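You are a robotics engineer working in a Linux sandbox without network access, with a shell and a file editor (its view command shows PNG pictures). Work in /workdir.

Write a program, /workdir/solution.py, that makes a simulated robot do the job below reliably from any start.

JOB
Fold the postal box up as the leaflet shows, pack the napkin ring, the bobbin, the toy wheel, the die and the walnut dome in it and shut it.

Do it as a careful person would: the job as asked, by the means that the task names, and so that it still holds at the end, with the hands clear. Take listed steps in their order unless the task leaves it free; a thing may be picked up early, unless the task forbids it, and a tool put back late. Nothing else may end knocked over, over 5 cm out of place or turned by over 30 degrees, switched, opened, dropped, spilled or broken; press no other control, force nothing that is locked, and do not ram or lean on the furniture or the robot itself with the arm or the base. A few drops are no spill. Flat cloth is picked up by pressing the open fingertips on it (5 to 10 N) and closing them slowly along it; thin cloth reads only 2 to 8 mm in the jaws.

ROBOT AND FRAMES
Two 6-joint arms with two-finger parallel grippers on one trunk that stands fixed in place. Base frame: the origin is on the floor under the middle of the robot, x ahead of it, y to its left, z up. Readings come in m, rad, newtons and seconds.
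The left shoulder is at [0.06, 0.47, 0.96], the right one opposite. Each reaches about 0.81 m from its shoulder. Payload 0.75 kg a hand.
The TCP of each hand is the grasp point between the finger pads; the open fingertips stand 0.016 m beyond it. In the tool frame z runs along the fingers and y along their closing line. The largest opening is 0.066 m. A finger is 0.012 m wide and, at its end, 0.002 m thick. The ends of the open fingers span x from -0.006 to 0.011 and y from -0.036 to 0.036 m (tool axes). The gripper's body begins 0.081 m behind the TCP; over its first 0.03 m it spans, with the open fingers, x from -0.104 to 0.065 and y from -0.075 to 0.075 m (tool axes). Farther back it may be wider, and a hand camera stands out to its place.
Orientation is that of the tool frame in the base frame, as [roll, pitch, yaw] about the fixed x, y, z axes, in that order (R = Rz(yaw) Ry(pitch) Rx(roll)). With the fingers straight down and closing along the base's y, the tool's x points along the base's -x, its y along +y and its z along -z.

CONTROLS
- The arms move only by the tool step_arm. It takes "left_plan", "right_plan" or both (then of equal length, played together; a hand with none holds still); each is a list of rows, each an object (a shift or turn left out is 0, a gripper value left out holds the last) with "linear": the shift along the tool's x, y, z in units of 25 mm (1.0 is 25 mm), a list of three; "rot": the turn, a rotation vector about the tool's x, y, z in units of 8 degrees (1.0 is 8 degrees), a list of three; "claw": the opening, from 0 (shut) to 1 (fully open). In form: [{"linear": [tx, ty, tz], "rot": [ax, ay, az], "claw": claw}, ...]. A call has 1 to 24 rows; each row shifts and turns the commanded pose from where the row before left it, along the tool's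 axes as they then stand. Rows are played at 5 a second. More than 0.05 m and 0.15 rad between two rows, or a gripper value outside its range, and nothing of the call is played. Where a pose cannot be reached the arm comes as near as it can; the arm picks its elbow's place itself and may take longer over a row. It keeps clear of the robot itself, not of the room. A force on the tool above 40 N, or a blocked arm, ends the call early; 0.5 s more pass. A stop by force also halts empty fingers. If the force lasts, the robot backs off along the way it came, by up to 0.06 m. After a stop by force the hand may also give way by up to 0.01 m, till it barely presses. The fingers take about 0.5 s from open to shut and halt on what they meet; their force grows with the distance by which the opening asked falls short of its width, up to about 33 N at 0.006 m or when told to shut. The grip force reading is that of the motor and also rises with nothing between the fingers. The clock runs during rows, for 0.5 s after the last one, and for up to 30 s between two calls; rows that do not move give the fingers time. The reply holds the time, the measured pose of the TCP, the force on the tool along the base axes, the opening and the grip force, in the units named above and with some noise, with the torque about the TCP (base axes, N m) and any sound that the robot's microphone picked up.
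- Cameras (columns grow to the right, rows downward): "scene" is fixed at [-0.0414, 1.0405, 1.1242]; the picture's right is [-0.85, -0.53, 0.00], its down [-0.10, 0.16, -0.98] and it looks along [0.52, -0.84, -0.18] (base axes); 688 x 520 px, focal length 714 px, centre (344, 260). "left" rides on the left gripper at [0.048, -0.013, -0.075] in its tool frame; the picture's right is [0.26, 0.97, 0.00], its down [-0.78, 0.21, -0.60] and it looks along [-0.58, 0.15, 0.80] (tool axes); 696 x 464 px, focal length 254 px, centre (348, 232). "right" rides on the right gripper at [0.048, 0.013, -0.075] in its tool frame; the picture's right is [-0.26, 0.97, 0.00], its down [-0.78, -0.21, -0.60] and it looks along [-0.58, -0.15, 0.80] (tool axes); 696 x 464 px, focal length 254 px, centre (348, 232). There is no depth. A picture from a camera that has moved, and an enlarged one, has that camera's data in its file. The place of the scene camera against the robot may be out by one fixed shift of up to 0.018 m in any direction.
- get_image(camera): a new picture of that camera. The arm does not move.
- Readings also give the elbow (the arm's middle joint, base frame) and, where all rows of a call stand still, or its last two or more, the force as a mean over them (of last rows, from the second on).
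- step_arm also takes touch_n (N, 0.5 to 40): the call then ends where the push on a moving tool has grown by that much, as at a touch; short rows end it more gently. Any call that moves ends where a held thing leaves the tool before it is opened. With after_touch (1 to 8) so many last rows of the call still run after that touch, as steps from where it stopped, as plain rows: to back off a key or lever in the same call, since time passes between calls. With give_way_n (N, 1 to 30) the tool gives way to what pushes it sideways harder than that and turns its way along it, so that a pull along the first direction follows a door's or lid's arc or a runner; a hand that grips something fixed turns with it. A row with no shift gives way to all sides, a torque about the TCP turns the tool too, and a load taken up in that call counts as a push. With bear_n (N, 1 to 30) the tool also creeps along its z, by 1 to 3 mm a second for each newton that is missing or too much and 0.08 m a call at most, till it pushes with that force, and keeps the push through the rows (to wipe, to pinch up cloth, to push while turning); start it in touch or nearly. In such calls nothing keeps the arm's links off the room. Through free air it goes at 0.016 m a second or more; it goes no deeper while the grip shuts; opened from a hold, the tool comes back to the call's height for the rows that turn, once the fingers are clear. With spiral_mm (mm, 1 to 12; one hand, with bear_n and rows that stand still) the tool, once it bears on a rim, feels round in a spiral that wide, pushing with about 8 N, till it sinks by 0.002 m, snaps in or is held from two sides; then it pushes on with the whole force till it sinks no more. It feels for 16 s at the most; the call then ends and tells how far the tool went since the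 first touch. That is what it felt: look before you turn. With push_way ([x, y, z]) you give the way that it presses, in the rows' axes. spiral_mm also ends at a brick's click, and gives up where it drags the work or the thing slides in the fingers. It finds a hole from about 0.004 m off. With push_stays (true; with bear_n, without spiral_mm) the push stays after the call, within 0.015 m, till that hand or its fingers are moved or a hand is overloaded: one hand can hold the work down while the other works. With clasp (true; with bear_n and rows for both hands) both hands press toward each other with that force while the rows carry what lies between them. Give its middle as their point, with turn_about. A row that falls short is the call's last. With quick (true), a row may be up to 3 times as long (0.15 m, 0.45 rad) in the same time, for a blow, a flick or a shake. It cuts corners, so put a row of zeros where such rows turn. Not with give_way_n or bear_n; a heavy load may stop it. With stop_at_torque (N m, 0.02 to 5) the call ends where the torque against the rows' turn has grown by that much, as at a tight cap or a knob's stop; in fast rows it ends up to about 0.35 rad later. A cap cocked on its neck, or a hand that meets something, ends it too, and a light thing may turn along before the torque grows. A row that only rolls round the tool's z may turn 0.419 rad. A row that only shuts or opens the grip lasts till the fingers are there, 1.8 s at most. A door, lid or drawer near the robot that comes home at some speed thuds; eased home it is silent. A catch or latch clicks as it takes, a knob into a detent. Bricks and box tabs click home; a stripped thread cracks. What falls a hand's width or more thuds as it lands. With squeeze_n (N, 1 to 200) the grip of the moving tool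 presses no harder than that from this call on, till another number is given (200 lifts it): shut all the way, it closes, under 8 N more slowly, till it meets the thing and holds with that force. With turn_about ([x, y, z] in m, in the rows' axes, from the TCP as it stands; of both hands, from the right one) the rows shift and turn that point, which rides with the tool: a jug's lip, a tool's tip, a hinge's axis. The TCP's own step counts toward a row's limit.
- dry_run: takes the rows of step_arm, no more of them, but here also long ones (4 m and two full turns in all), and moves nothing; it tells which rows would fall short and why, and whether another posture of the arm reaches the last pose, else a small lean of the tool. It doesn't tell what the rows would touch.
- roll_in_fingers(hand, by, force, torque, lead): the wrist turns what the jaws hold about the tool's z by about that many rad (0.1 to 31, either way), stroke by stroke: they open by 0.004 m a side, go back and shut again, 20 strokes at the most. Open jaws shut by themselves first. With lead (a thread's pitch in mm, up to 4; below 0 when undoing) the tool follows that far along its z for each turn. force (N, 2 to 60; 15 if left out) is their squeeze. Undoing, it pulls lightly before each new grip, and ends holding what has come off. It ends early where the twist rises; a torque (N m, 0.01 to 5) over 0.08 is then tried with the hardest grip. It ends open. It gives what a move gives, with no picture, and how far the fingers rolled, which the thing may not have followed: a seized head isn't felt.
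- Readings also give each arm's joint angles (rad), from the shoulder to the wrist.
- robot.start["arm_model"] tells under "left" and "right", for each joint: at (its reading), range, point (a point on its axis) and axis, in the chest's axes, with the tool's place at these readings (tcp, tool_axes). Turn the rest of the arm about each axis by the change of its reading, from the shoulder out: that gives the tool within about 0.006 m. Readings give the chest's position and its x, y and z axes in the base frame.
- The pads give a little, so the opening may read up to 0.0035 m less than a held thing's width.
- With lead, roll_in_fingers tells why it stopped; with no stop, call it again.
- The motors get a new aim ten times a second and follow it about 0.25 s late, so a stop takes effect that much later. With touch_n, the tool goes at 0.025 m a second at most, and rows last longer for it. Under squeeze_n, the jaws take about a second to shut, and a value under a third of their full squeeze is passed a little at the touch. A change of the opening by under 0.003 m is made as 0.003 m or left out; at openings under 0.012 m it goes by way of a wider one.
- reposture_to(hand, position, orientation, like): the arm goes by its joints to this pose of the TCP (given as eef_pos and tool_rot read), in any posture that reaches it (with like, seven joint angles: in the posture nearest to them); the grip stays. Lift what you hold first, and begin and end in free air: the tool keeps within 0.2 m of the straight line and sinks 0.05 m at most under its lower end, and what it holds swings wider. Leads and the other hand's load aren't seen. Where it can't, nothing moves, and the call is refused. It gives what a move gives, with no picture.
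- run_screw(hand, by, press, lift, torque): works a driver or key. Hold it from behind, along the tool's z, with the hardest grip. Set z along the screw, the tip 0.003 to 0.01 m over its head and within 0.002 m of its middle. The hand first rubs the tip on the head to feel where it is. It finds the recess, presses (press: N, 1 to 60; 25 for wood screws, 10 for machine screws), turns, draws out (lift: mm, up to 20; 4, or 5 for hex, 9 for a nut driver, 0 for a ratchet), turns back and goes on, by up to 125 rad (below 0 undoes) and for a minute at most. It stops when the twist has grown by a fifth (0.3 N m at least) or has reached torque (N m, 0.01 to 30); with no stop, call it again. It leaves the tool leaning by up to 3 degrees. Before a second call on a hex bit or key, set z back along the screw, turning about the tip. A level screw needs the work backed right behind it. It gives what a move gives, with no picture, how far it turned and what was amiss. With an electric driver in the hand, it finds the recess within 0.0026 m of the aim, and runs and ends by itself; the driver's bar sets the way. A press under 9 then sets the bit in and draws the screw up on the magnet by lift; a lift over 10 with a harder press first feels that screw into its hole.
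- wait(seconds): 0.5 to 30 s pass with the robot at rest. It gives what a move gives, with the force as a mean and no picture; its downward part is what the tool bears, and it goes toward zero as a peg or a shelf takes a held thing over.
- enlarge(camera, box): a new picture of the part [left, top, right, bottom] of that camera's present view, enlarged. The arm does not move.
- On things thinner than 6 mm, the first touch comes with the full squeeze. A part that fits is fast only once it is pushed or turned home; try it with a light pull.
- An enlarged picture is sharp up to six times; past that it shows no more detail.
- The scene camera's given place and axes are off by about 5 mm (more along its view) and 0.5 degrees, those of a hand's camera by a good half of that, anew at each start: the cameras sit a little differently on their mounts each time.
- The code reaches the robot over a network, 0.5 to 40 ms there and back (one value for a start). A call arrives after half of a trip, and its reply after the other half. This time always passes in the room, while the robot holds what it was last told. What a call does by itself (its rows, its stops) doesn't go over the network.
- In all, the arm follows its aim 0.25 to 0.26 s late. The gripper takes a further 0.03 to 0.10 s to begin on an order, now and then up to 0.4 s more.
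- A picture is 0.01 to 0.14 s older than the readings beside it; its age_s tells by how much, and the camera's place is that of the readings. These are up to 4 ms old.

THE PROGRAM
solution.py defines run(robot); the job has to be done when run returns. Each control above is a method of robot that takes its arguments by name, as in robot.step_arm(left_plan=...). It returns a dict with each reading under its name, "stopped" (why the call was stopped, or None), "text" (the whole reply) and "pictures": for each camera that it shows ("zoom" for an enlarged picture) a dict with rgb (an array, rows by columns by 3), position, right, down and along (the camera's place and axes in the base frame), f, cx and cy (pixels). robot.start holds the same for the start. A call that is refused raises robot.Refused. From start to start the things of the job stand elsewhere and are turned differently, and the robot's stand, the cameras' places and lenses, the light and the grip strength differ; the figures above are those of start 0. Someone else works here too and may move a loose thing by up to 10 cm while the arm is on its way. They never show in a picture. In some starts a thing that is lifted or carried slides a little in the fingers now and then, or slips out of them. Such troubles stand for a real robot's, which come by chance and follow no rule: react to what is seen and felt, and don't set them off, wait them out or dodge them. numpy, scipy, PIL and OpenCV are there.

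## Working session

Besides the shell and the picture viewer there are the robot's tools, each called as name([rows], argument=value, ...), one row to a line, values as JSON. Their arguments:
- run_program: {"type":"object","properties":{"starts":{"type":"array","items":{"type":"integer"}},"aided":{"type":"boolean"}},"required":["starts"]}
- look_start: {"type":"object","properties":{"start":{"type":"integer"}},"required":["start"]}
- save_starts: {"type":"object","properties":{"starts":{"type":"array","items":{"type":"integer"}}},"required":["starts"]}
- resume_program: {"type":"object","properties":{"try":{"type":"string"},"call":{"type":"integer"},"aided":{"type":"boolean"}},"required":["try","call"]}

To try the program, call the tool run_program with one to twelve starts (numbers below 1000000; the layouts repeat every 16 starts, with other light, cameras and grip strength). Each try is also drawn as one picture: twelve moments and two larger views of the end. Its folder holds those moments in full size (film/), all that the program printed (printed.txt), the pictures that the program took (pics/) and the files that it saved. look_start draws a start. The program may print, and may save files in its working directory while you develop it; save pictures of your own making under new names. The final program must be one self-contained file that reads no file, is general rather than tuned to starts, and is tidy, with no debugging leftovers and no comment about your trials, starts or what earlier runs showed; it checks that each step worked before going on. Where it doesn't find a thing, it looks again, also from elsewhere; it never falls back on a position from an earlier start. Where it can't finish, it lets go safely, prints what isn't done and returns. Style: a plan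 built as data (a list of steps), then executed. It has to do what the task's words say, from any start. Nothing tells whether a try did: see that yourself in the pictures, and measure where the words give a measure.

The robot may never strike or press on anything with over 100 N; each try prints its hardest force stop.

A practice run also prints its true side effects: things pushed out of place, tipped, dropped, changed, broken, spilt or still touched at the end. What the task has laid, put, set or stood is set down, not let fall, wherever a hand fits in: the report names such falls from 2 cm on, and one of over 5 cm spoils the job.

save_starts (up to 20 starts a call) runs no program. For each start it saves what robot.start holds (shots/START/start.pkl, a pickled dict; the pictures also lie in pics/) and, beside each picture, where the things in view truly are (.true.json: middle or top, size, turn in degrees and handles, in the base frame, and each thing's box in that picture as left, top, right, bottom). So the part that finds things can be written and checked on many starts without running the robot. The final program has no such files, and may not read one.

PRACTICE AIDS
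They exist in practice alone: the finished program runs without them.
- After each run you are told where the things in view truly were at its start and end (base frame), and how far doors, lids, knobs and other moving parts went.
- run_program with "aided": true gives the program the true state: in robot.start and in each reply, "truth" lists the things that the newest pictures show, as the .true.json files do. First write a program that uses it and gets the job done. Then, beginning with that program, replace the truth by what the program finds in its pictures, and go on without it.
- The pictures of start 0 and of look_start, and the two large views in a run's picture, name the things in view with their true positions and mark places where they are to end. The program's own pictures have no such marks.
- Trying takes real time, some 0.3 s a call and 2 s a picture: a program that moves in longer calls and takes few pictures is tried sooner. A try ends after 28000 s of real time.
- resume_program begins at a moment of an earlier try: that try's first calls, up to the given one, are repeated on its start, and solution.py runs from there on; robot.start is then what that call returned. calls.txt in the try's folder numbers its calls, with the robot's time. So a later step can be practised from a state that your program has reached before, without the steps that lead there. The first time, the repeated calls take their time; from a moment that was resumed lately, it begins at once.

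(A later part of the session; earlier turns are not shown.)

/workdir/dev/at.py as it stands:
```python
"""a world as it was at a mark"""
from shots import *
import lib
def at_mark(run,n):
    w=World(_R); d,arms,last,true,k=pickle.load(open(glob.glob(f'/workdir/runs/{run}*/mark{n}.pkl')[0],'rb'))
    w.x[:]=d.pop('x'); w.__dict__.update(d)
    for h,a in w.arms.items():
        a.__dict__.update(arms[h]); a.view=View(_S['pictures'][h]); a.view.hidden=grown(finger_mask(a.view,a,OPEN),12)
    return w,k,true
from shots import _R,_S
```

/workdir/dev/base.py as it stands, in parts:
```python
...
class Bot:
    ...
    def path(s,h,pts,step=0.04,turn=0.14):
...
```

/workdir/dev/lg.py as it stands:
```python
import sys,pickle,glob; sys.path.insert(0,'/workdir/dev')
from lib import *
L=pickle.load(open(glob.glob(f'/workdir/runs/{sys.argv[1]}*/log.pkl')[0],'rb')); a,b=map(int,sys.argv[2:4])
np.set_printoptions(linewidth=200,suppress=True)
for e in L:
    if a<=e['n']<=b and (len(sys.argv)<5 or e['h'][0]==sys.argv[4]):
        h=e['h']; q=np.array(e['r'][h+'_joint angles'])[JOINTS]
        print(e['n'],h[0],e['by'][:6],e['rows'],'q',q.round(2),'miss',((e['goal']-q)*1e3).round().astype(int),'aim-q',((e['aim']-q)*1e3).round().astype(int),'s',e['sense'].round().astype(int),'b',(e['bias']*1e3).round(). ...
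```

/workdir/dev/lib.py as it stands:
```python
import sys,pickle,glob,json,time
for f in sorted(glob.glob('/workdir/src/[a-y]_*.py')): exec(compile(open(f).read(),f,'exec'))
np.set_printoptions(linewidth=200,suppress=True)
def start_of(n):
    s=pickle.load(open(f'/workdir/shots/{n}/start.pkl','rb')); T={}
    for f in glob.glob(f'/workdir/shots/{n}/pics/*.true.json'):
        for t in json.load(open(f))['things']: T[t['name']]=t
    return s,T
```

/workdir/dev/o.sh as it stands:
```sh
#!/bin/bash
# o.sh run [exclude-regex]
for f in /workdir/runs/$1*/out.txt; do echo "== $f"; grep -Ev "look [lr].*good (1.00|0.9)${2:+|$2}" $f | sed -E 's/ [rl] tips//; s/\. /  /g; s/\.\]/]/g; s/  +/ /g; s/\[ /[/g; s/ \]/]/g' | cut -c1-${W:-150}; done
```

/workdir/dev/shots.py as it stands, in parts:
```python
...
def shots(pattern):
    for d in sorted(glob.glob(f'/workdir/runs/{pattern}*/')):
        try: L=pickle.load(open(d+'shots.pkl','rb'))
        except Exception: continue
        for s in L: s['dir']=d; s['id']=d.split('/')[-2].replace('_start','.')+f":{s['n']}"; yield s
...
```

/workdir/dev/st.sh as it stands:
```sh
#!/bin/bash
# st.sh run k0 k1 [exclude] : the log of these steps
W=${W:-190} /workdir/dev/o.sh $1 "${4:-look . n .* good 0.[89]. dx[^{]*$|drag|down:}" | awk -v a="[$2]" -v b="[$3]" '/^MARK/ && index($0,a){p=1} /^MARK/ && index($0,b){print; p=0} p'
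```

```bash
cd /workdir && cat > /tmp/t8.py <<'E'
import sys; sys.path.insert(0,'/workdir/dev')
from at import *
for run in ('103','099','098','097'):
  for s in shots(run):
    if s['step'] in (17,18,19) and 'postal box right lid wing' in s['shown']: print(s['id'],s['step'],round(s['truth']['postal box right lid wing']['now']),round(s['truth']['postal box left lid wing']['now']),end=' | ')
  print()
E
python /tmp/t8.py; python dev/lg.py 103_start10 690 700 r | cut -c1-170; for r in 103_start11 103_start12 103_start6 099_start1 099_start3 099_start5; do dev/st.sh $r 17 19 | grep -oE "most': [0-9]+" | tr '\n' ' '; echo; done
```

```text
103.10:657 17 90 1 | 103.10:675 17 90 36 | 103.10:678 17 90 36 | 103.10:700 17 77 101 | 103.10:725 19 77 101 | 103.11:632 17 92 0 | 103.11:653 17 92 31 | 103.11:655 17 92 31 | 103.11:658 17 92 31 | 103.11:678 17 84 96 | 103.11:682 19 84 96 | 103.11:703 19 84 96 | 103.12:624 17 102 0 | 103.12:639 17 102 9 | 103.12:649 17 102 9 | 103.12:664 17 102 15 | 103.12:674 17 102 15 | 103.12:693 17 102 66 | 103.12:695 18 102 66 | 103.12:711 18 102 90 | 103.12:729 19 102 90 | 103.12:751 19 102 90 | 103.6:596 17 92 0 | 103.6:614 17 92 29 | 103.6:617 17 92 29 | 103.6:636 17 84 97 | 103.6:656 19 84 97 | 103.6:659 19 84 97 | 103.6:681 19 84 97 | 
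099.1:668 17 92 1 | 099.1:682 17 91 9 | 099.1:684 17 91 9 | 099.1:704 17 91 37 | 099.1:707 17 91 37 | 099.1:724 17 88 97 | 099.1:743 19 88 97 | 099.1:764 19 88 97 | 099.3:670 17 96 1 | 099.3:690 17 96 33 | 099.3:693 17 96 33 | 099.3:714 17 90 96 | 099.3:749 19 90 96 | 099.5:730 17 91 0 | 099.5:747 17 91 29 | 099.5:749 17 91 29 | 099.5:768 17 84 102 | 099.5:804 19 84 102 | 

097.2:660 17 92 0 | 097.2:677 17 92 32 | 097.2:679 17 92 32 | 097.2:698 17 83 97 | 097.2:701 19 83 97 | 097.2:722 19 83 97 | 
690 r press 5 q [ 1.03  0.77  1.66 -0.86  1.09  0.73] miss [ 0 -5  2  4  1 -2] aim-q [ 1 29  5 26 -8  4] s [ 1  1 -1  0  1  1] b [ 0 -1  1] F [ 1 -2 22]
691 r press 5 q [ 1.04  0.78  1.65 -0.85  1.09  0.73] miss [ 4 -4  2  1  2  6] aim-q [ 6 29  4 28 -9 10] s [ 1  1 -1  1  1  1] b [ 0 -1  1] F [ 2 -2 21]
692 r press 12 q [ 0.79  0.64  1.68 -0.18  0.83  0.02] miss [ -76   10  -26  223   25 -214] aim-q [ -76   48  -20  213   25 -215] s [-1  1 -1  1  1 -1] b [0 0 0] F [-1  0
694 r press 3 q [ 0.71  0.64  1.66  0.04  0.86 -0.2 ] miss [-3  9 -4 10  4  6] aim-q [-3 47  2  0  4  5] s [-1  1 -1  1  1 -1] b [0 0 0] F [-5 -4 24]
695 r press 13 q [ 1.02  0.76  1.66 -0.85  1.09  0.71] miss [  0  -4   7 -10  -1  -2] aim-q [-2 -5  7 10 -5  2] s [-1 -1  1 -1  0 -1] b [0 0 0] F [ 1  4 10]
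696 r press 2 q [ 1.02  0.75  1.66 -0.85  1.1   0.71] miss [ 1 -4  6 -3 -2 -2] aim-q [-1 -5 11  4 -3  1] s [-1 -1  1 -1  0 -1] b [0 0 0] F [2 5 7]
697 r move 11 q [ 0.65  0.55  1.6   0.05  1.01 -0.26] miss [ 0  2  2 -2  1  2] aim-q [ -2 -12  -9   0   5   0] s [-1  0 -1  1  1 -1] b [0 0 0] F [-3 -2  0]
698 r swing 19 q [ 0.92  0.24  1.84 -0.32  0.81 -1.36] miss [1 2 0 4 1 1] aim-q [ 3  5  1  2 -2 -2] s [ 1  1  1 -1 -1 -1] b [0 0 0] F [0 0 2]
699 r swing 2 q [ 0.92  0.25  1.85 -0.32  0.81 -1.36] miss [ 1 -1 -2  6  6 -1] aim-q [ 3  2 -1  4  3 -4] s [ 1  1  1 -1 -1 -1] b [0 0 0] F [ 0 -1  1]
most': 39 most': 44 
most': 39 most': 39 most': 39 most': 39 most': 35 
most': 39 most': 44 
most': 39 most': 39 most': 44 
most': 39 most': 44 
most': 39 most': 44 
```

```bash
cd /workdir && ls && wc -l src/*.py && ls runs | tail -20 && free -m
```

```text
dev
pics
runs
shots
solution.py
src
start0
summ.py
    91 src/a_math.py
    95 src/b_card.py
   238 src/c_vision.py
   302 src/d_arm.py
   157 src/e_space.py
   313 src/f_world.py
   158 src/g_survey.py
   161 src/h_things.py
   262 src/i_fold.py
   656 src/j_two.py
   196 src/k_items.py
   330 src/l_plan.py
    82 src/m_run.py
  3041 total
099_start3
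099_start4
099_start5
099_start6
099_start7
100_start4
101_start5
102_start5
103_start0
103_start10
103_start11
103_start12
103_start13
103_start14
103_start15
103_start2
103_start4
103_start6
103_start8
103_start9
               total        used        free      shared  buff/cache   available
Mem:            3984         334        3399          13         481        3650
Swap:              0           0           0
```

```bash
cd /workdir && cat src/m_run.py && cat src/i_fold.py
```

```text
# ---------------------------------------------------------------- the job

def make_plan():
    plan = [Fold(f"{side} side", *angles) for side in ("right", "left") for angles in ((24, 30), (55, 68), (84, 89, True))]
    plan += [Ear(f"{side} {end} ear") for end in ("front", "back") for side in ("right", "left")]
    plan += [Fold("inner wall", 16, 21), Bend("inner wall", 40, 54), Fold("inner wall", 74, 84, True)]
    plan += [Bend("front wall", 13, 21), Lock()]
    plan += [Fold(f"{side} lid wing", *angles) for side in ("right", "left") for angles in ((50, 68), (88, 94, True))]
    plan += [Fold("lid flap", 25, 54, True), Fold("lid flap", 50, 56, True)]
    return plan + [Lift(), Raise(), *map(Pack, ITEMS), Shut(), Home()]


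def let_go(world):
    """After a mishap: take the weight off, open the fingers and lift the hands clear, a pinning hand last."""
    for arm in sorted(world.arms.values(), key=lambda arm: abs(arm.width - 4 * MM) < MM):
        p, R = arm.pose()
        if arm.load or arm.tip()[2] > TABLE + 0.1 and world.gaps(arm.hand, p[None], R[None], arm.width)[0] > 0.01:
            continue
        back = unit(UP - R[:, 2])
        try:
            arm.opening = arm.width if arm.squeeze < 5 else arm.opening
            arm.move([(p + UP * 4 * MM, R)])
            arm.grip(min(OPEN, arm.width + 0.014 * (arm.squeeze > 2)), squeeze_n=200)
            arm.move([(p + back * 0.03, R), (p + back * 0.05 + UP * 0.035, R)], step=12 * MM)
        except (Failed, world.robot.Refused):
            with suppress(Failed, world.robot.Refused):
                arm.grip(min(OPEN, arm.width + 0.014 * (arm.squeeze > 2)), squeeze_n=200)
                arm.swing(arm.q - [0, 0.2, 0, 0, 0, 0])


def take_stock(world, step):
    """Find out anew how the box and the things lie."""
    let_go(world)
    world.disturbed(15 * MM, 6 * DEG)
    near, far = sorted(HANDS, key=lambda hand: np.linalg.norm(world.arms[hand].tip()[:2] - world.place[:2]))
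    world.rest(far)
    world.inspect(near, step.panels)
    if world.items:
        find_items(world, list(world.items))


def carry_out(world, planner, steps):
    """Do the first of these steps, and try again till the pictures show it done."""
    step, tries, unsure = steps[0], 0.0, False
    while unsure or not step.done(world):
        if tries >= step.tries + unsure:
            raise Failed(f"could not {step.what}")
        way = None
        try:
            if unsure:
                take_stock(world, step)
                unsure = False
                continue
            way = planner.prepare(steps)
            if way.role is None:
                world.rest(HANDS[way.hand == "left"])
            step.do(world, way, *[planner] * isinstance(step, Pack))
            tries += 1
        except (Failed, world.robot.Refused) as trouble:
            print(f"Trying to {step.what}: {trouble}.")
            tries, unsure = tries + getattr(trouble, "weight", 1), True
            if way and not isinstance(trouble, Moved):
                planner.distrust(step, way)


def run(robot):
    world, plan = World(robot), make_plan()
    try:
        survey(world)
        planner = Planner(world)
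        while plan:
            carry_out(world, planner, plan)
            del plan[0]
        print("The box is folded, packed and shut.")
    except (Failed, robot.Refused) as trouble:
        print(f"Giving up: {trouble}. Not done: {'; '.join(step.what for step in plan)}.")
        let_go(world)
    for hand in HANDS:
        with suppress(Failed, robot.Refused):
            world.rest(hand)


# ---------------------------------------------------------------- folding a panel with one hand
# One fingertip pins the card beside the crease while the other takes the panel's edge up and over.
# Figures here are in mm and degrees.

LEVERS = {"side": 43, "wing": 35, "flap": 34, "inner wall": 43.5}


def sin(degrees):
    return np.sin(degrees * DEG)


def cos(degrees):
    return np.cos(degrees * DEG)


def bend(angles, name):
    """How far a panel is folded. The inner wall's two creases count as one."""
    return (angles[name] + (name == "inner wall") * angles["wall top"]) / DEG


def bent(angles, name, degrees):
    if name == "inner wall":
        return {**angles, name: degrees * DEG / 2, "wall top": degrees * DEG / 2}
    return {**angles, name: degrees * DEG}


def springs_back(name, peak):
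    """The angle that a panel comes to rest at after being folded so far."""
    return 0.585 * (peak - (28 if name == "inner wall" else 14)) + 3


def jaw_gap(length, angle, pin, tilt):
    """The opening at which the outer finger touches the panel, the inner tip being so far from the crease."""
    along, normal = np.array([cos(angle), sin(angle)]), np.array([sin(angle), -cos(angle)])
    pts = np.r_[np.linspace(0, length, 200)[:, None] * along + 1.5 * normal, [length * along - 1.5 * normal]]
    across, up = ((pts - (-pin, 1.5)) @ [[cos(tilt), -sin(tilt)], [sin(tilt), cos(tilt)]]).T
    return np.max((across - np.tan(5.5 * DEG) * up)[up >= 0], initial=0)


def following(length, pin, start, first_tilt, tilt):
    """The panel's angle while its edge keeps its place on the tilting finger."""
    up = length * sin(start - first_tilt) + pin * (sin(tilt) - sin(first_tilt))
    return tilt + np.arcsin(np.clip(up / length, -1, 1)) / DEG


def prying(length, pin, start, first_tilt, most):
    """The tilts that lift the edge till closing the fingers can take over."""
    tilts = [first_tilt]
    while tilts[-1] < most and (len(tilts) < 3 or following(length, pin, start, first_tilt, tilts[-1]) - tilts[-1] < 38):
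        tilts.append(min(most, tilts[-1] + min(1 + 0.25 * (tilts[-1] - first_tilt), 3)))
    return tilts[1:]


def rolling(length, pin, tilt, angle, end, most):
    """Pairs of tilt and panel angle that roll the panel over, so that the outer tip at last keeps its place on it."""
    def on_arc(a):
        return np.arctan2(lever * sin(a), pin + lever * cos(a)) / DEG

    lever = np.clip(pin * sin(most), 0.6 * length, 0.77 * length)
    top = min(most, on_arc(np.arange(90, 180)).max())
    angles = np.linspace(angle, end, int(max((top - tilt) / 3.5, (end - angle) / 7)) + 2)[1:]
    ramp = tilt + (top - tilt) * np.minimum((angles - angle) / max(min(end, top + 70) - angle, 25), 1)
    return np.column_stack([np.where(angles > 125, np.minimum(ramp, on_arc(angles)), ramp), angles])


class Jaws:
    """Poses of a hand that closes across a crease. Places are given outwards and upwards from the crease."""

    def __init__(self, name, angles, along, flip, lean):
        two = name == "inner wall"
        at, self.out, self.up, self.axis = crease("wall top" if two else name, angles)
        self.at = at + (self.axis * along + self.out * 3.5 * two) * MM
        self.flip, self.lean = flip, lean

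    def inner(self, tilt, opening, out, up=None):
        T = turn(self.axis * tilt * DEG)
        R = axes(T @ -self.up, self.flip * (T @ self.out)) @ turn(Y_ * self.lean * DEG)
        up = (1.5 + max(0, 2 * sin(tilt)) if up is None else up) + 4.8 * abs(sin(self.lean))
        return self.at + (self.out * out + self.up * up) * MM - R @ (TIP - Y_ * self.flip * opening * MM / 2), R, opening * MM

    def outer(self, tilt, opening, out, up=-1.5):
        return self.inner(tilt, opening, out - opening * cos(tilt), up - opening * sin(tilt))

    def landed(self, world, arm):
        """The same jaws at the place along the crease where the hand has come down."""
        jaws = copy(self)
        jaws.at = self.at + self.axis * ((world.point_in_box(arm.tip()) - self.at) @ self.axis)
        return jaws

    def tip(self, world, arm, finger):
        """Where the inner (-1) or outer (1) fingertip is."""
        at = (world.point_in_box(arm.tip(finger * self.flip)) - self.at) / MM
        return at @ self.out, at @ self.up - 4.8 * abs(sin(self.lean))


class Fold:
    """One stroke, repeated if need be, that leaves a panel resting at no less than an angle."""

    tries = 5

    def __init__(self, name, least, aim, exact=False):
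        self.name, self.least, self.aim, self.exact = name, least, aim, exact
        self.length = next(length for kind, length in LEVERS.items() if kind in name)
        self.what = f"fold the {name} to {least} degrees"
        self.panels = ["wall top"] * (name == "inner wall") + [name]
        self.stiff = exact and "side" in name                   # its ears meet the flat walls, so it needs a long lever
        self.extra = 0.0                                        # what the last stroke fell short by
        self.squeeze = 17 + (43 - min(self.length, 43)) / 4     # too little drops the edge, too much slides the card

    def done(self, world):
        return bend(world.angles, self.name) >= self.least

    def result(self, angles):
        return self.left_at(angles, self.aim)

    def left_at(self, angles, degrees):
        """The card's angles after a stroke. The flat walls bend a side's ears back as it goes over."""
        ears = {NAMES[k]: -13 * DEG for k in CARRIED[self.name][1:] if self.stiff}
        return bent({**angles, **ears}, self.name, max(degrees, bend(angles, self.name)))

    def reach(self, start):
        """Where the outer tip passes the edge and comes down, the opening, the first tilt and the stroke's last angle."""
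        passing = self.length * cos(start) + 4 + 2 * sin(start)
        out = passing - 4 * self.stiff
        opening = 66 if self.stiff else min(66, out + self.length + 2)
        end = 150 if self.stiff else 180 if opening - out > 0.85 * self.length else 135
        if self.exact:
            end = min(end, (self.aim + self.extra - springs_back(self.name, 0)) / 0.585 + 4)
        return passing, out, opening, -np.arcsin(3 / opening) / DEG, end

    def ways(self, angles):
        start = bend(angles, self.name)
        passing, out, opening, first, end = self.reach(start)
        pin, ways = opening - out, []
        others = panel_solids(angles, 8 * MM, [NAMES[k] for k in CARRIED[self.name]])
        near = panel_solids(angles, 3 * MM, [NAMES[k] for k in CARRIED[self.name]] + ["wall top"])
        tilts = (44, 39, 34) if start < 50 else (40, 35, 30) if self.stiff else (35, 30)
        places = (0,) if "wall" in self.name else (0, 25, -25)
        for most, along, flip, lean in product(tilts, places, (1, -1), (0, 10, -10, 20, -20, 30, -30)):
            jaws = Jaws(self.name, angles, along, flip, lean)
            last = min(end, most + 90)
            poses = [jaws.outer(first, opening, passing, 60), jaws.outer(first, opening, out),
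                     jaws.inner(most * 0.6, opening - 10, -pin), jaws.inner(most, jaw_gap(self.length, last, pin, most), -pin)]
            cost = (abs(lean) / 40) ** 2 + abs(along) / 250 + (tilts[0] - most) / 35
            way = Way(poses, cost, [jaws.at, jaws.at - jaws.out * pin * MM], jaws=jaws, most=most)
            if way.room(others, near) > 0:
                ways.append(way)
        return ways

    def do(self, world, way):
        arm, jaws, length = world.arms[way.hand], way.jaws, self.length
        passing, out, opening, tilt, end = self.reach(bend(world.angles, self.name))
        world.travel(arm.hand, world.to_base(jaws.outer(tilt, opening, passing, 60)))
        world.look(arm.hand, self.panels)
        start = angle = bend(world.angles, self.name)
        if self.done(world):
            return
        passing, out, opening, tilt, end = self.reach(start)
        landing = world.to_base((jaws.at + jaws.out * out * MM, np.eye(3)))[0]
        under = 4 * (start < 10 and distance(landing, [world.table]) > 14 * MM)     # beyond the table's edge
        tilt -= np.arcsin(under / opening) / DEG
        finger = -jaws.flip * (1 if under else 0.4)
        pose = world.to_base(jaws.outer(tilt, opening, out, -1.5 - under))
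        arm.move([world.to_base(jaws.outer(tilt, opening, passing, 30)), raised(pose, 12 * MM)], free=True)
        arm.settle(*raised(pose, 9 * MM)[:2], tries=1)
        arm.move([pose], step=3 * MM, rest=0)
        arm.bear(pose, 11, finger, (1,))
        jaws, opening = jaws.landed(world, arm), arm.width / MM
        pin = -jaws.tip(world, arm, -1)[0]
        note(world, arm, "touch")
        pose, arm.opening = world.to_base(jaws.inner(tilt, opening, -pin)), arm.width
        if start - tilt < 38:
            pose = world.to_base(jaws.inner(tilt, min(opening - 3.1, jaw_gap(length, start, pin, tilt) + 1), -pin))
            arm.press([pose], 11, finger, squeeze_n=8)
            arm.boost = min(arm.boost, 3)
        arm.bear(pose, 26 if start - tilt < 38 else 20, finger, (0.8, 1))
        note(world, arm, "down")
        pin = -jaws.tip(world, arm, -1)[0]
        inner = -pin
        if start - tilt < 38:
            tilt, angle, pin, inner = self.pry(world, arm, jaws, start, tilt, pin, way.most)
        if angle - tilt > 33:
            tilt, angle = self.roll(world, arm, jaws, tilt, angle, pin, inner, end, way.most)
        opening, inner = min(66, arm.width / MM + 8), jaws.tip(world, arm, -1)[0]
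        arm.opening = arm.width + MM
        arm.press([world.to_base(jaws.inner(tilt, opening, inner))], 12, -jaws.flip)
        arm.move([world.to_base(jaws.inner(tilt, opening, inner, 10)), world.to_base(jaws.inner(0, 66, inner, 60))],
                 step=10 * MM, spin=5 * DEG)
        world.angles = self.left_at(world.angles, springs_back(self.name, angle))
        world.disturbed()
        was = world.to_base((jaws.at, np.eye(3)))[0]
        world.inspect(arm.hand, self.panels)
        if angle < 45:
            self.squeeze += 3 if (world.point_in_box(was) - jaws.at) @ jaws.out < 3 * MM else -2
        if start > 50:
            self.extra = np.clip(self.extra + self.aim - bend(world.angles, self.name), 0, 12)

    def pry(self, world, arm, jaws, start, first, pin, most):
        """Pinch the edge lightly and tilt the hand about the inner tip."""
        def gap(t):
            return jaw_gap(self.length, following(self.length, pin, start, first, t), pin, t)

        squeeze, tilt = self.squeeze - 0.3 * (start - first), first
        arm.grip((gap(first) - 10) * MM, squeeze_n=squeeze)
        for _ in range(3):
            if arm.squeeze < 0.6 * squeeze:
                arm.grip(arm.opening)
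        inner, inwards = jaws.tip(world, arm, -1)[0], -box_frame(world.place)[1] @ jaws.out
        pin += np.clip(arm.width / MM - gap(first) + 1.5, -8, 0)
        tilts = prying(self.length, pin, start, first, most)
        for part in np.array_split(tilts, max(1, len(tilts) // 3)):
            off = arm.width / MM - gap(tilt)
            shut = min(arm.opening, (gap(part[-1]) + off - 6) * MM)
            shut = arm.opening if arm.opening - shut < 0.1 * MM else min(shut, arm.opening - 3.1 * MM)
            arm.play([(arm.joints_for(*world.to_base(jaws.inner(t, gap(t) + off, inner))[:2]), shut, 28, -jaws.flip,
                       inwards * np.interp(t - first, (0, 3, 8, 28), (0, 6, 6, 4))) for t in part],
                     squeeze_n=max(4, squeeze - 0.5 * max(0, part.mean() - 8)))
            arm.adapt(28)
            tilt = part[-1]
            note(world, arm, f"pry {tilt:.0f} {gap(tilt) + off:.1f}", 2)
            if arm.width / MM - gap(tilt) - off < -4:
                break
        return tilt, following(self.length, pin, start, first, tilt), pin, inner

    def roll(self, world, arm, jaws, tilt, angle, pin, inner, end, most):
        """Close the fingers to take the panel over, then let it come back slowly."""
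        def at(t, a, tight=1.5):
            gap = min(66, jaw_gap(self.length, a, pin, t))
            return *world.to_base(jaws.inner(t, gap - tight / 2, inner))[:2], max(gap - tight, 0) * MM

        angles = np.arange(angle, max(end, angle + 1))
        angle = angles[np.argmin([abs(jaw_gap(self.length, a, pin, tilt) - arm.width / MM) for a in angles])]
        arm.opening, path, passed = arm.width, rolling(self.length, pin, tilt, angle, max(end, angle + 1), most), []
        for part in np.array_split(path, (len(path) + 3) // 4):
            arm.press([at(*step) for step in part], 21, -jaws.flip, squeeze_n=12, spin=5 * DEG)
            passed += list(part)
            note(world, arm, f"roll {part[-1][0]:.0f} {part[-1][1]:.0f} {arm.opening / MM:.1f}", 2)
            if arm.width - arm.opening > 5 * MM:
                break
        peak, arm.opening = passed[-1][1], arm.width
        if self.stiff and peak > 140:
            peak = self.crush(world, arm, jaws, passed[-1][0])
        loose = max(max(t for t, _ in passed) + 35, springs_back(self.name, peak) + 8)
        back = [step for step in passed[::-1] if step[1] > loose][1::2]
        back.append((back[-1][0] if back else passed[-1][0], min(loose, peak)))
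        arm.press([at(*step, 0) for step in back], 15, -jaws.flip, spin=6 * DEG, step=8 * MM)
        return back[-1][0], peak

    def crush(self, world, arm, jaws, tilt):
        """Bear on the panel with the outer fingertip alone. Gives the angle that it goes to."""
        out, up = jaws.tip(world, arm, 1)
        pose = world.to_base(jaws.outer(tilt - 12, arm.width / MM, out - 1.5, up - 3))
        arm.boost = 0.0
        for force in (20, 25 + self.extra / 3, 28 + self.extra / 3, 28 + self.extra / 3):
            if arm.force[2] < 28:
                arm.press([pose], force, jaws.flip, squeeze_n=22, spin=6.5 * DEG)
                arm.boost = min(arm.boost, 3)
                note(world, arm, "crush")
        out, up = jaws.tip(world, arm, 1)
        return np.arctan2(up - 3, out) / DEG
```

```bash
cd /workdir && cat src/j_two.py | sed -n 1,330p
```

```text
# ---------------------------------------------------------------- steps for two hands
# The card springs back harder than the box is heavy, so one hand pins the box while the other works.

def pins(spots, solids, for_fingers, sides=range(0, 360, 30)):
    """Ways to pin the box with shut fingertips at one of these points (mm), leaning to one of these sides."""
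    ways = []
    for spot, lean, side, yaw in product(spots, (0, 12, 22, 32, 41), sides, range(0, 360, 90)):
        if lean or side < sides[0] + 70:
            at = np.array(spot) * MM + UP * 4.8 * MM * sin(lean)
            pose = tool_at(at, leaning(lean * DEG, level(side * DEG)), level((side + yaw) * DEG), 0, 4 * MM)
            way = Way([raised(pose, 0.06), pose], (lean / 60) ** 2, [at * [1, 1, 0]])
            if way.room(solids, for_fingers) > 0:
                ways.append(way)
    return ways


def take_places(world, way, pose, force):
    """Bring the working hand to its first pose and pin the box with the other."""
    holder = way.holders[0]
    above = world.to_base(holder.pose(0))
    if world.crowded(way.hand, pose) and world.crowded(holder.hand, above):
        world.rest(holder.hand)
    elif world.crowded(way.hand, pose):
        world.travel(holder.hand, above)
    world.travel(way.hand, pose)
    pin(world, holder, force)


def pin(world, way, force):
    arm = world.arms[way.hand]
    world.travel(arm.hand, world.to_base(way.pose(0)))
    world.look(arm.hand)
    pose = world.to_base(way.pose(1))
    arm.move([raised(pose, 10 * MM)], step=12 * MM, free=True)
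    arm.settle(*raised(pose, 7 * MM)[:2], tries=1)
    arm.move([pose], step=4 * MM, rest=0)
    arm.bear(pose, force)
    arm.eased = 0
    note(world, arm, "pin")
    if arm.force[2] < 0.5 * force or arm.pose()[0][2] < pose[0][2] - 8 * MM:
        raise Failed("the box is not pinned")


def unpin(world, way):
    """Lift the pinning hand and draw it away from the other."""
    arm = world.arms[way.hand]
    p, R = arm.pose(arm.goal)
    away = unit(unit((p - arm.other.pose()[0]) * [1, 1, 0]) + 0.5 * unit((shoulder(arm.hand) - p) * [1, 1, 0]))
    for far in (1, 0.5, 0):
        poses = [(p + UP * up + away * out * far, R) for up, out in ((0.015, 0), (0.06, 0.02), (0.075, 0.07))]
        ps = np.array([at for at, _ in poses])
        if joint_margin(arm.joints_for(ps, R)) > 0 and distance(placed(BODY, ps[1:], R), world.fixed).min() > 0.018:
            break
    arm.move(poses, step=20 * MM)


class Ear:
    """Take an ear by its faces and swing it in about its upright crease, then pinch it against the side wall."""

    tries = 3
    PEAK = 171

    def __init__(self, name):
        self.name, self.side = name, name.split()[0] + " side"
        self.what, self.panels = f"turn the {name} in", [self.side, name]
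        self.u, self.v = 1 if "front" in name else -1, 1 if "right" in name else -1

    def done(self, world):
        return bend(world.angles, self.name) > 80

    def result(self, angles):
        return bent(angles, self.name, 88)

    def gripping(self, flip, lean, side, angle, lift=0.0, opening=0.0):
        E, t = panel_frames({self.side: side * DEG, self.name: angle * DEG})[self.name]
        R = axes(E @ (0, -self.v, 0), flip * E[:, 2]) @ turn(Y_ * lean * DEG)
        return E @ (self.u * 117, self.v * 105.5, 0) * MM + t - R @ TIP + UP * lift * MM, R, opening * MM

    def pinching(self, flip, lean, angle, lift=0.0):
        """One finger behind the ear, which is at this angle, and the other outside the side wall."""
        frames = panel_frames({self.side: 85 * DEG, self.name: angle * DEG})
        (E, t), (wall, origin) = frames[self.name], frames[self.side]
        R = axes(wall @ (0, -self.v, 0), flip * wall[:, 2]) @ turn(Y_ * lean * DEG)
        finger = (finger_points(flip, (0, 20 / cos(lean))) - TIP) @ R.T @ E
        at = E @ (np.array([self.u * 111, self.v * 102.5, -1.5]) * MM - (finger[:, 0].mean(), 0, finger[:, 2].max())) + t
        opening = (at - origin) @ wall[:, 2] + np.interp(angle, (40, 80, 110, 150, 165), (30, 14, 7, 5, 1.5)) * MM
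        return at - R @ (TIP + Y_ * flip * opening / 2) + UP * lift * MM, R, opening

    def leaving(self, flip, lean, opening, lift=0.0):
        """The outer finger keeps the side wall upright while the inner lets the ear go."""
        p, R, gap = self.pinching(flip, lean, self.PEAK, lift)
        return p + R[:, 1] * flip * (opening * MM - gap + 3 * MM) / 2, R, opening * MM

    def ways(self, angles):
        spots = [(u, v * self.v, 1.5) for u, v in ((-40 * self.u, 0), (165, -50), (-170, -50), (-260, -30))]
        solids, ways = panel_solids(angles, 8 * MM), []
        holders = pins(spots, solids, panel_solids(angles, 4 * MM))
        before = np.array([holder.support[0, 0] > 0.083 * self.u for holder in holders])
        for *grip, role in product((1, -1), (0, 11, -11, 22, -22), ("front", "back")):
            way = Way([self.gripping(*grip, 87, -13, 45, 38), *(self.gripping(*grip, 87, a) for a in (-13, 20, 55, 90, 122)),
                       *(self.pinching(*grip, *at) for at in ((40, 30), (90,), (self.PEAK,))), self.leaving(*grip, 62, 45)],
                      (grip[1] / 45) ** 2, [(0.066 * self.u, 0.053 * self.v, 0)], grip=grip)
            if way.room(solids) > 0:
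                ways.append(way.held_by(role, holders, allowed=before == (role == "back")))
        return ways

    def do(self, world, way):
        arm = world.arms[way.hand]
        take_places(world, way, world.to_base(self.gripping(*way.grip, 87, -13, 45, 38)), 22)
        world.look(arm.hand, self.panels)
        if bend(world.angles, self.name) < 50:
            self.swing(world, arm, way.grip)
        self.pinch(world, arm, way.grip)
        unpin(world, way.holders[0])
        world.angles = self.result(world.angles)
        world.disturbed()
        world.inspect(arm.hand, self.panels)

    def swing(self, world, arm, grip):
        def at(*figures):
            return world.to_base(self.gripping(*grip, *figures))

        rest, start = bend(world.angles, self.side), bend(world.angles, self.name)
        side = np.clip(rest, 84, 87)
        arm.move([at(rest, start, 23, 38)], free=True)
        arm.move([at(rest, start, 0, 38)], free=True)
        arm.grip(0, squeeze_n=200)
        note(world, arm, "grip")
        if not 0.8 * MM < arm.width < 4.5 * MM:
            raise Failed("the ear is not in the fingers")
        arc = np.r_[np.linspace(start, 122, 18)[1:], np.linspace(122, 66, 8)[1:]]
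        arm.move([at(side, a, 1) for a in arc], spin=8.3 * DEG, step=12 * MM, rest=0)
        arm.grip(24 * MM)
        arm.move([at(side, 66, 30, 24)], step=12 * MM, rest=0)
        world.angles = bent(world.angles, self.name, 60)

    def pinch(self, world, arm, grip):
        def at(*figures):
            return world.to_base(self.pinching(*grip, *figures))

        arm.move([at(38, 27)], spin=8 * DEG, step=10 * MM, free=True, squeeze_n=200)
        arm.move([at(38)], free=True)
        for arc in ((50, 65, 80, 95), (110, 125, 140), (152, 162, self.PEAK)):
            arm.move([at(a) for a in arc], step=8 * MM)
            note(world, arm, f"ear {arc[-1]}", 2)
            if np.linalg.norm(arm.pose(arm.goal)[0] - arm.pose()[0]) > 16 * MM:
                raise Failed("the ear does not go round")
        arm.move([world.to_base(self.leaving(*grip, 62))], step=4 * MM)
        arm.move([world.to_base(self.leaving(*grip, 62, 45))], step=10 * MM)


FRONT = ["front wall", "wall top", "inner wall"]


def front_profile(front, top, inner):
    """Where the front wall, the wall's top and the inner wall end, outwards and upwards from the front crease."""
    slopes = np.cumsum([front, top, inner])
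    return np.cumsum(np.c_[cos(slopes), sin(slopes)] * [[43], [7], [40]], 0)


def wedging(jaws, tilt, opening, edge):
    """Poses that bring the outer fingertip round a raised edge and behind it."""
    along, off = np.array([-sin(tilt), cos(tilt)]), np.array([cos(tilt), sin(tilt)])
    return [jaws.outer(tilt, opening, *np.maximum(edge + a * along + b * off, (-99, 1)))
            for a, b in ((52, 13), (14, 13), (-6, 13), (-19, 1.5))]


def wedge(world, arm, poses):
    """Go through the poses that wedging gives, from the first one on."""
    _, near, beside, behind = map(world.to_base, poses)
    arm.move([near], step=8 * MM, free=True)
    arm.settle(*near[:2], tries=1)
    arm.move([beside, behind], step=4 * MM)
    note(world, arm, "wedged", 2)


class Bend:
    """Take the inner wall by its faces and lead it round, so that it or the front wall stays bent."""

    tries, panels = 3, FRONT

    def __init__(self, name, least, aim):
        self.name, self.least, self.aim, self.what = name, least, aim, f"bend the {name} to {least} degrees"

    def done(self, world):
        return bend(world.angles, self.name) >= self.least

    def result(self, angles):
        return bent(angles, self.name, self.aim)

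    @staticmethod
    def held(jaws, front, slope, opening=0.0, up=-20.0):
        """The hold with the front wall and the inner wall at these slopes, and the tips so far from its edge."""
        edge = front_profile(front, 10, slope - front - 10)[-1]
        at = edge + up * np.array([cos(slope), sin(slope)]) + opening / 2 * np.array([sin(slope), -cos(slope)])
        return jaws.outer(slope - 90, opening, *at)

    def course(self, angles, most):
        """The two walls' slopes as the hand takes hold, at the most, and as it lets go."""
        front, fold = bend(angles, "front wall"), bend(angles, "inner wall")
        if self.name == "inner wall":
            return (0, max(front + fold, 45)), (0, most), (0, springs_back(self.name, most))
        return (front, front + fold), (50, most), (self.aim, min(most, self.aim + fold))

    @staticmethod
    def approach(jaws, angles):
        slopes = [angles[name] / DEG for name in FRONT]
        return wedging(jaws, max(sum(slopes), 45) - 90, 36, front_profile(*slopes)[-1])

    def ways(self, angles):
        solids, ways = panel_solids(angles, 8 * MM, FRONT), []
        holders = pins([(-25, 0, 1.5), (-60, 0, 1.5)], solids, panel_solids(angles, 4 * MM))
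        for most, along, flip, lean in product((120, 108), (0, 15, -15), (1, -1), range(-27, 28, 9)):
            jaws = Jaws("front wall", angles, along, flip, lean)
            down, (first, far, last) = self.approach(jaws, angles), self.course(angles, most)
            way = Way([down[0], down[-1], *(self.held(jaws, *at) for at in np.linspace(first, far, 3)),
                       self.held(jaws, *last, 26, 30)], (lean / 50) ** 2 + abs(along) / 200 + (120 - most) / 80,
                      [jaws.at + jaws.out * 0.045 * (self.name == "inner wall")], jaws=jaws, most=most)
            if way.room(solids) > 0:
                ways.append(way.held_by("front", holders))
        return ways

    def do(self, world, way):
        arm, jaws = world.arms[way.hand], way.jaws
        take_places(world, way, world.to_base(self.approach(jaws, world.angles)[0]), 25)
        world.look(arm.hand, self.panels)
        wedge(world, arm, self.approach(jaws, world.angles))
        first, far, last = self.course(world.angles, way.most)
        arm.move([world.to_base(self.held(jaws, *first, 6))], step=4 * MM)
        arm.grip(0, squeeze_n=200)
        note(world, arm, "grip", 2)
        if not 0.8 * MM < arm.width < 5.5 * MM:
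            raise Failed("the inner wall is not in the fingers")
        shove = level(world.place[2]) * 4 - UP * 16 if self.name == "inner wall" else (UP - level(world.place[2])) * 2
        for start, end, force in ((first, far, shove), (far, last, 0 * shove)):
            slopes = np.linspace(start, end, int(np.abs(np.subtract(end, start)).max() / 5) + 2)
            arm.play([(arm.joints_for(*world.to_base(self.held(jaws, *at))[:2]), 0.0, 0, 0, force) for at in slopes])
            note(world, arm, f"led {end}", 2)
        arm.grip(26 * MM)
        arm.move([world.to_base(self.held(jaws, *last, 26, 30))], step=12 * MM)
        unpin(world, way.holders[0])
        world.angles = bent(world.angles, self.name, last[self.name == "inner wall"])
        world.disturbed()
        world.inspect(arm.hand, self.panels)


class Lock:
    """Sweep the front wall up with the outer fingertip and roll the inner wall over the ears with the inner."""

    tries, panels = 4, FRONT
    what = "lock the front wall"
    clicked = False

    def done(self, world):
        return self.clicked or bend(world.angles, "front wall") > 82 and bend(world.angles, "inner wall") > 166

    def result(self, angles):
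        return {**angles, **dict.fromkeys([*FRONT, "right front ear", "left front ear"], 90 * DEG)}

    @staticmethod
    def approach(jaws, angles, tilt):
        corners = front_profile(*(angles[name] / DEG for name in FRONT))[:2]
        return wedging(jaws, tilt, 66, corners.mean(0) + (1.5, 0))

    @staticmethod
    def swept(jaws, tilt, angle):
        return jaws.outer(tilt, 66, 28 * cos(angle) + 1.5 * sin(angle), 28 * sin(angle))

    @staticmethod
    def hooked(jaws, tilt, angle):
        """The pose that holds the front wall upright and the inner wall at an angle to it."""
        top = np.interp(angle, (60, 140, 180), (22, 52, 90))
        out, up = -7 * sin(top) - 30 * sin(angle) + 1.5 * cos(angle), 43 + 7 * cos(top) + 30 * cos(angle) + 1.5 * sin(angle)
        tilt = np.clip(np.arctan2(28 - up, 2.5 - out) / DEG, tilt, 5)
        return jaws.inner(tilt, (2.5 - out) / cos(tilt), out, up)

    def ways(self, angles):
        solids, ways = panel_solids(angles, 8 * MM, FRONT), []
        holders = pins([(0, 0, 1.5), (-20, 0, 1.5)], solids, panel_solids(angles, 4 * MM))
        pressers = pins([(83.2, v, 47.5) for v in (-62, 62)], solids, (), (90, 115, 245, 270))
        pressers = [way for way in pressers if abs(way.R[0, 1, 1]) > 0.6]       # the tips' width lies across the ridge
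        for tilt, along, flip, lean in product((-45, -37), (0, 22, -22), (1, -1), range(-36, 37, 9)):
            jaws = Jaws("front wall", angles, along, flip, lean)
            down, roll = self.approach(jaws, angles, tilt), [self.hooked(jaws, tilt, a) for a in (72, 105, 135, 178)]
            way = Way([down[0], *down[2:], self.swept(jaws, tilt, 87), *roll, raised(roll[-1], 0.06)],
                      (lean / 55) ** 2 + (tilt + 45) / 40 + abs(along) / 300, [jaws.at], jaws=jaws, tilt=tilt)
            if way.room(solids) > 0:
                ways.append(way.held_by("front", holders, slice(6)).held_by("front", pressers, slice(7, 8)))
        return ways

    def do(self, world, way):
        arm, jaws, (holder, presser) = world.arms[way.hand], way.jaws, way.holders
        take_places(world, way, world.to_base(self.approach(jaws, world.angles, way.tilt)[0]), 25)
        world.look(arm.hand, self.panels)
        inwards = -box_frame(world.place)[1] @ jaws.out
        self.raise_wall(world, arm, way, inwards)
        start, arm.clicked = bend(world.angles, "inner wall"), False
        for a in (min(start, 80) - 8, 78, 91, 104, 116, 128, 140, 152, 168):
            if a == 116:
                unpin(world, holder)
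            force = inwards * np.interp(a, (70, 100), (7, 0)) - UP * np.interp(a, (start, start + 20), (0, 5))
            arm.trace([world.to_base(self.hooked(jaws, way.tilt, a))], -jaws.flip * (a < 135), force, squeeze_n=200)
            note(world, arm, f"roll {a:.0f}")
            if np.linalg.norm(arm.pose(arm.goal)[0] - arm.pose()[0]) > 16 * MM:
                raise Failed("the inner wall does not go over")
        world.angles = {**self.result(world.angles), "wall top": 48 * DEG, "inner wall": 120 * DEG}
        world.place[:2] += (inwards * (2.5 - jaws.tip(world, arm, 1)[0]) * MM)[:2]
        world.disturbed(2 * MM, DEG)
        self.click(world, arm, presser)
        self.clicked, (p, R) = arm.clicked, arm.pose()
        arm.move([(p + UP * 0.085, R)], step=12 * MM)
        if not self.clicked:
            world.angles = bent({**world.angles, "front wall": 48 * DEG}, "inner wall", 92)
        world.disturbed(8 * MM, 3 * DEG)
        world.rest(holder.hand)
        if self.clicked:
            world.angles = self.result(world.angles)
        world.inspect(arm.hand, FRONT * (not self.clicked))

    def raise_wall(self, world, arm, way, inwards):
        jaws, start = way.jaws, bend(world.angles, "front wall")
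        wedge(world, arm, self.approach(jaws, world.angles, way.tilt))
        for arc in ((8, 16, 24, 32, 40), (48, 55, 62, 68), (74, 79, 83), (86, 87)):
            force, arc = 7 * (inwards * sin(arc[-1]) + UP * cos(arc[-1])), [a for a in arc if a > start - 15]
            if arc:
                arm.trace([world.to_base(self.swept(jaws, way.tilt, a)) for a in arc], jaws.flip, force, most=5)
                note(world, arm, f"sweep {arc[-1]:.0f}")
        out, up = jaws.tip(world, arm, 1)
```

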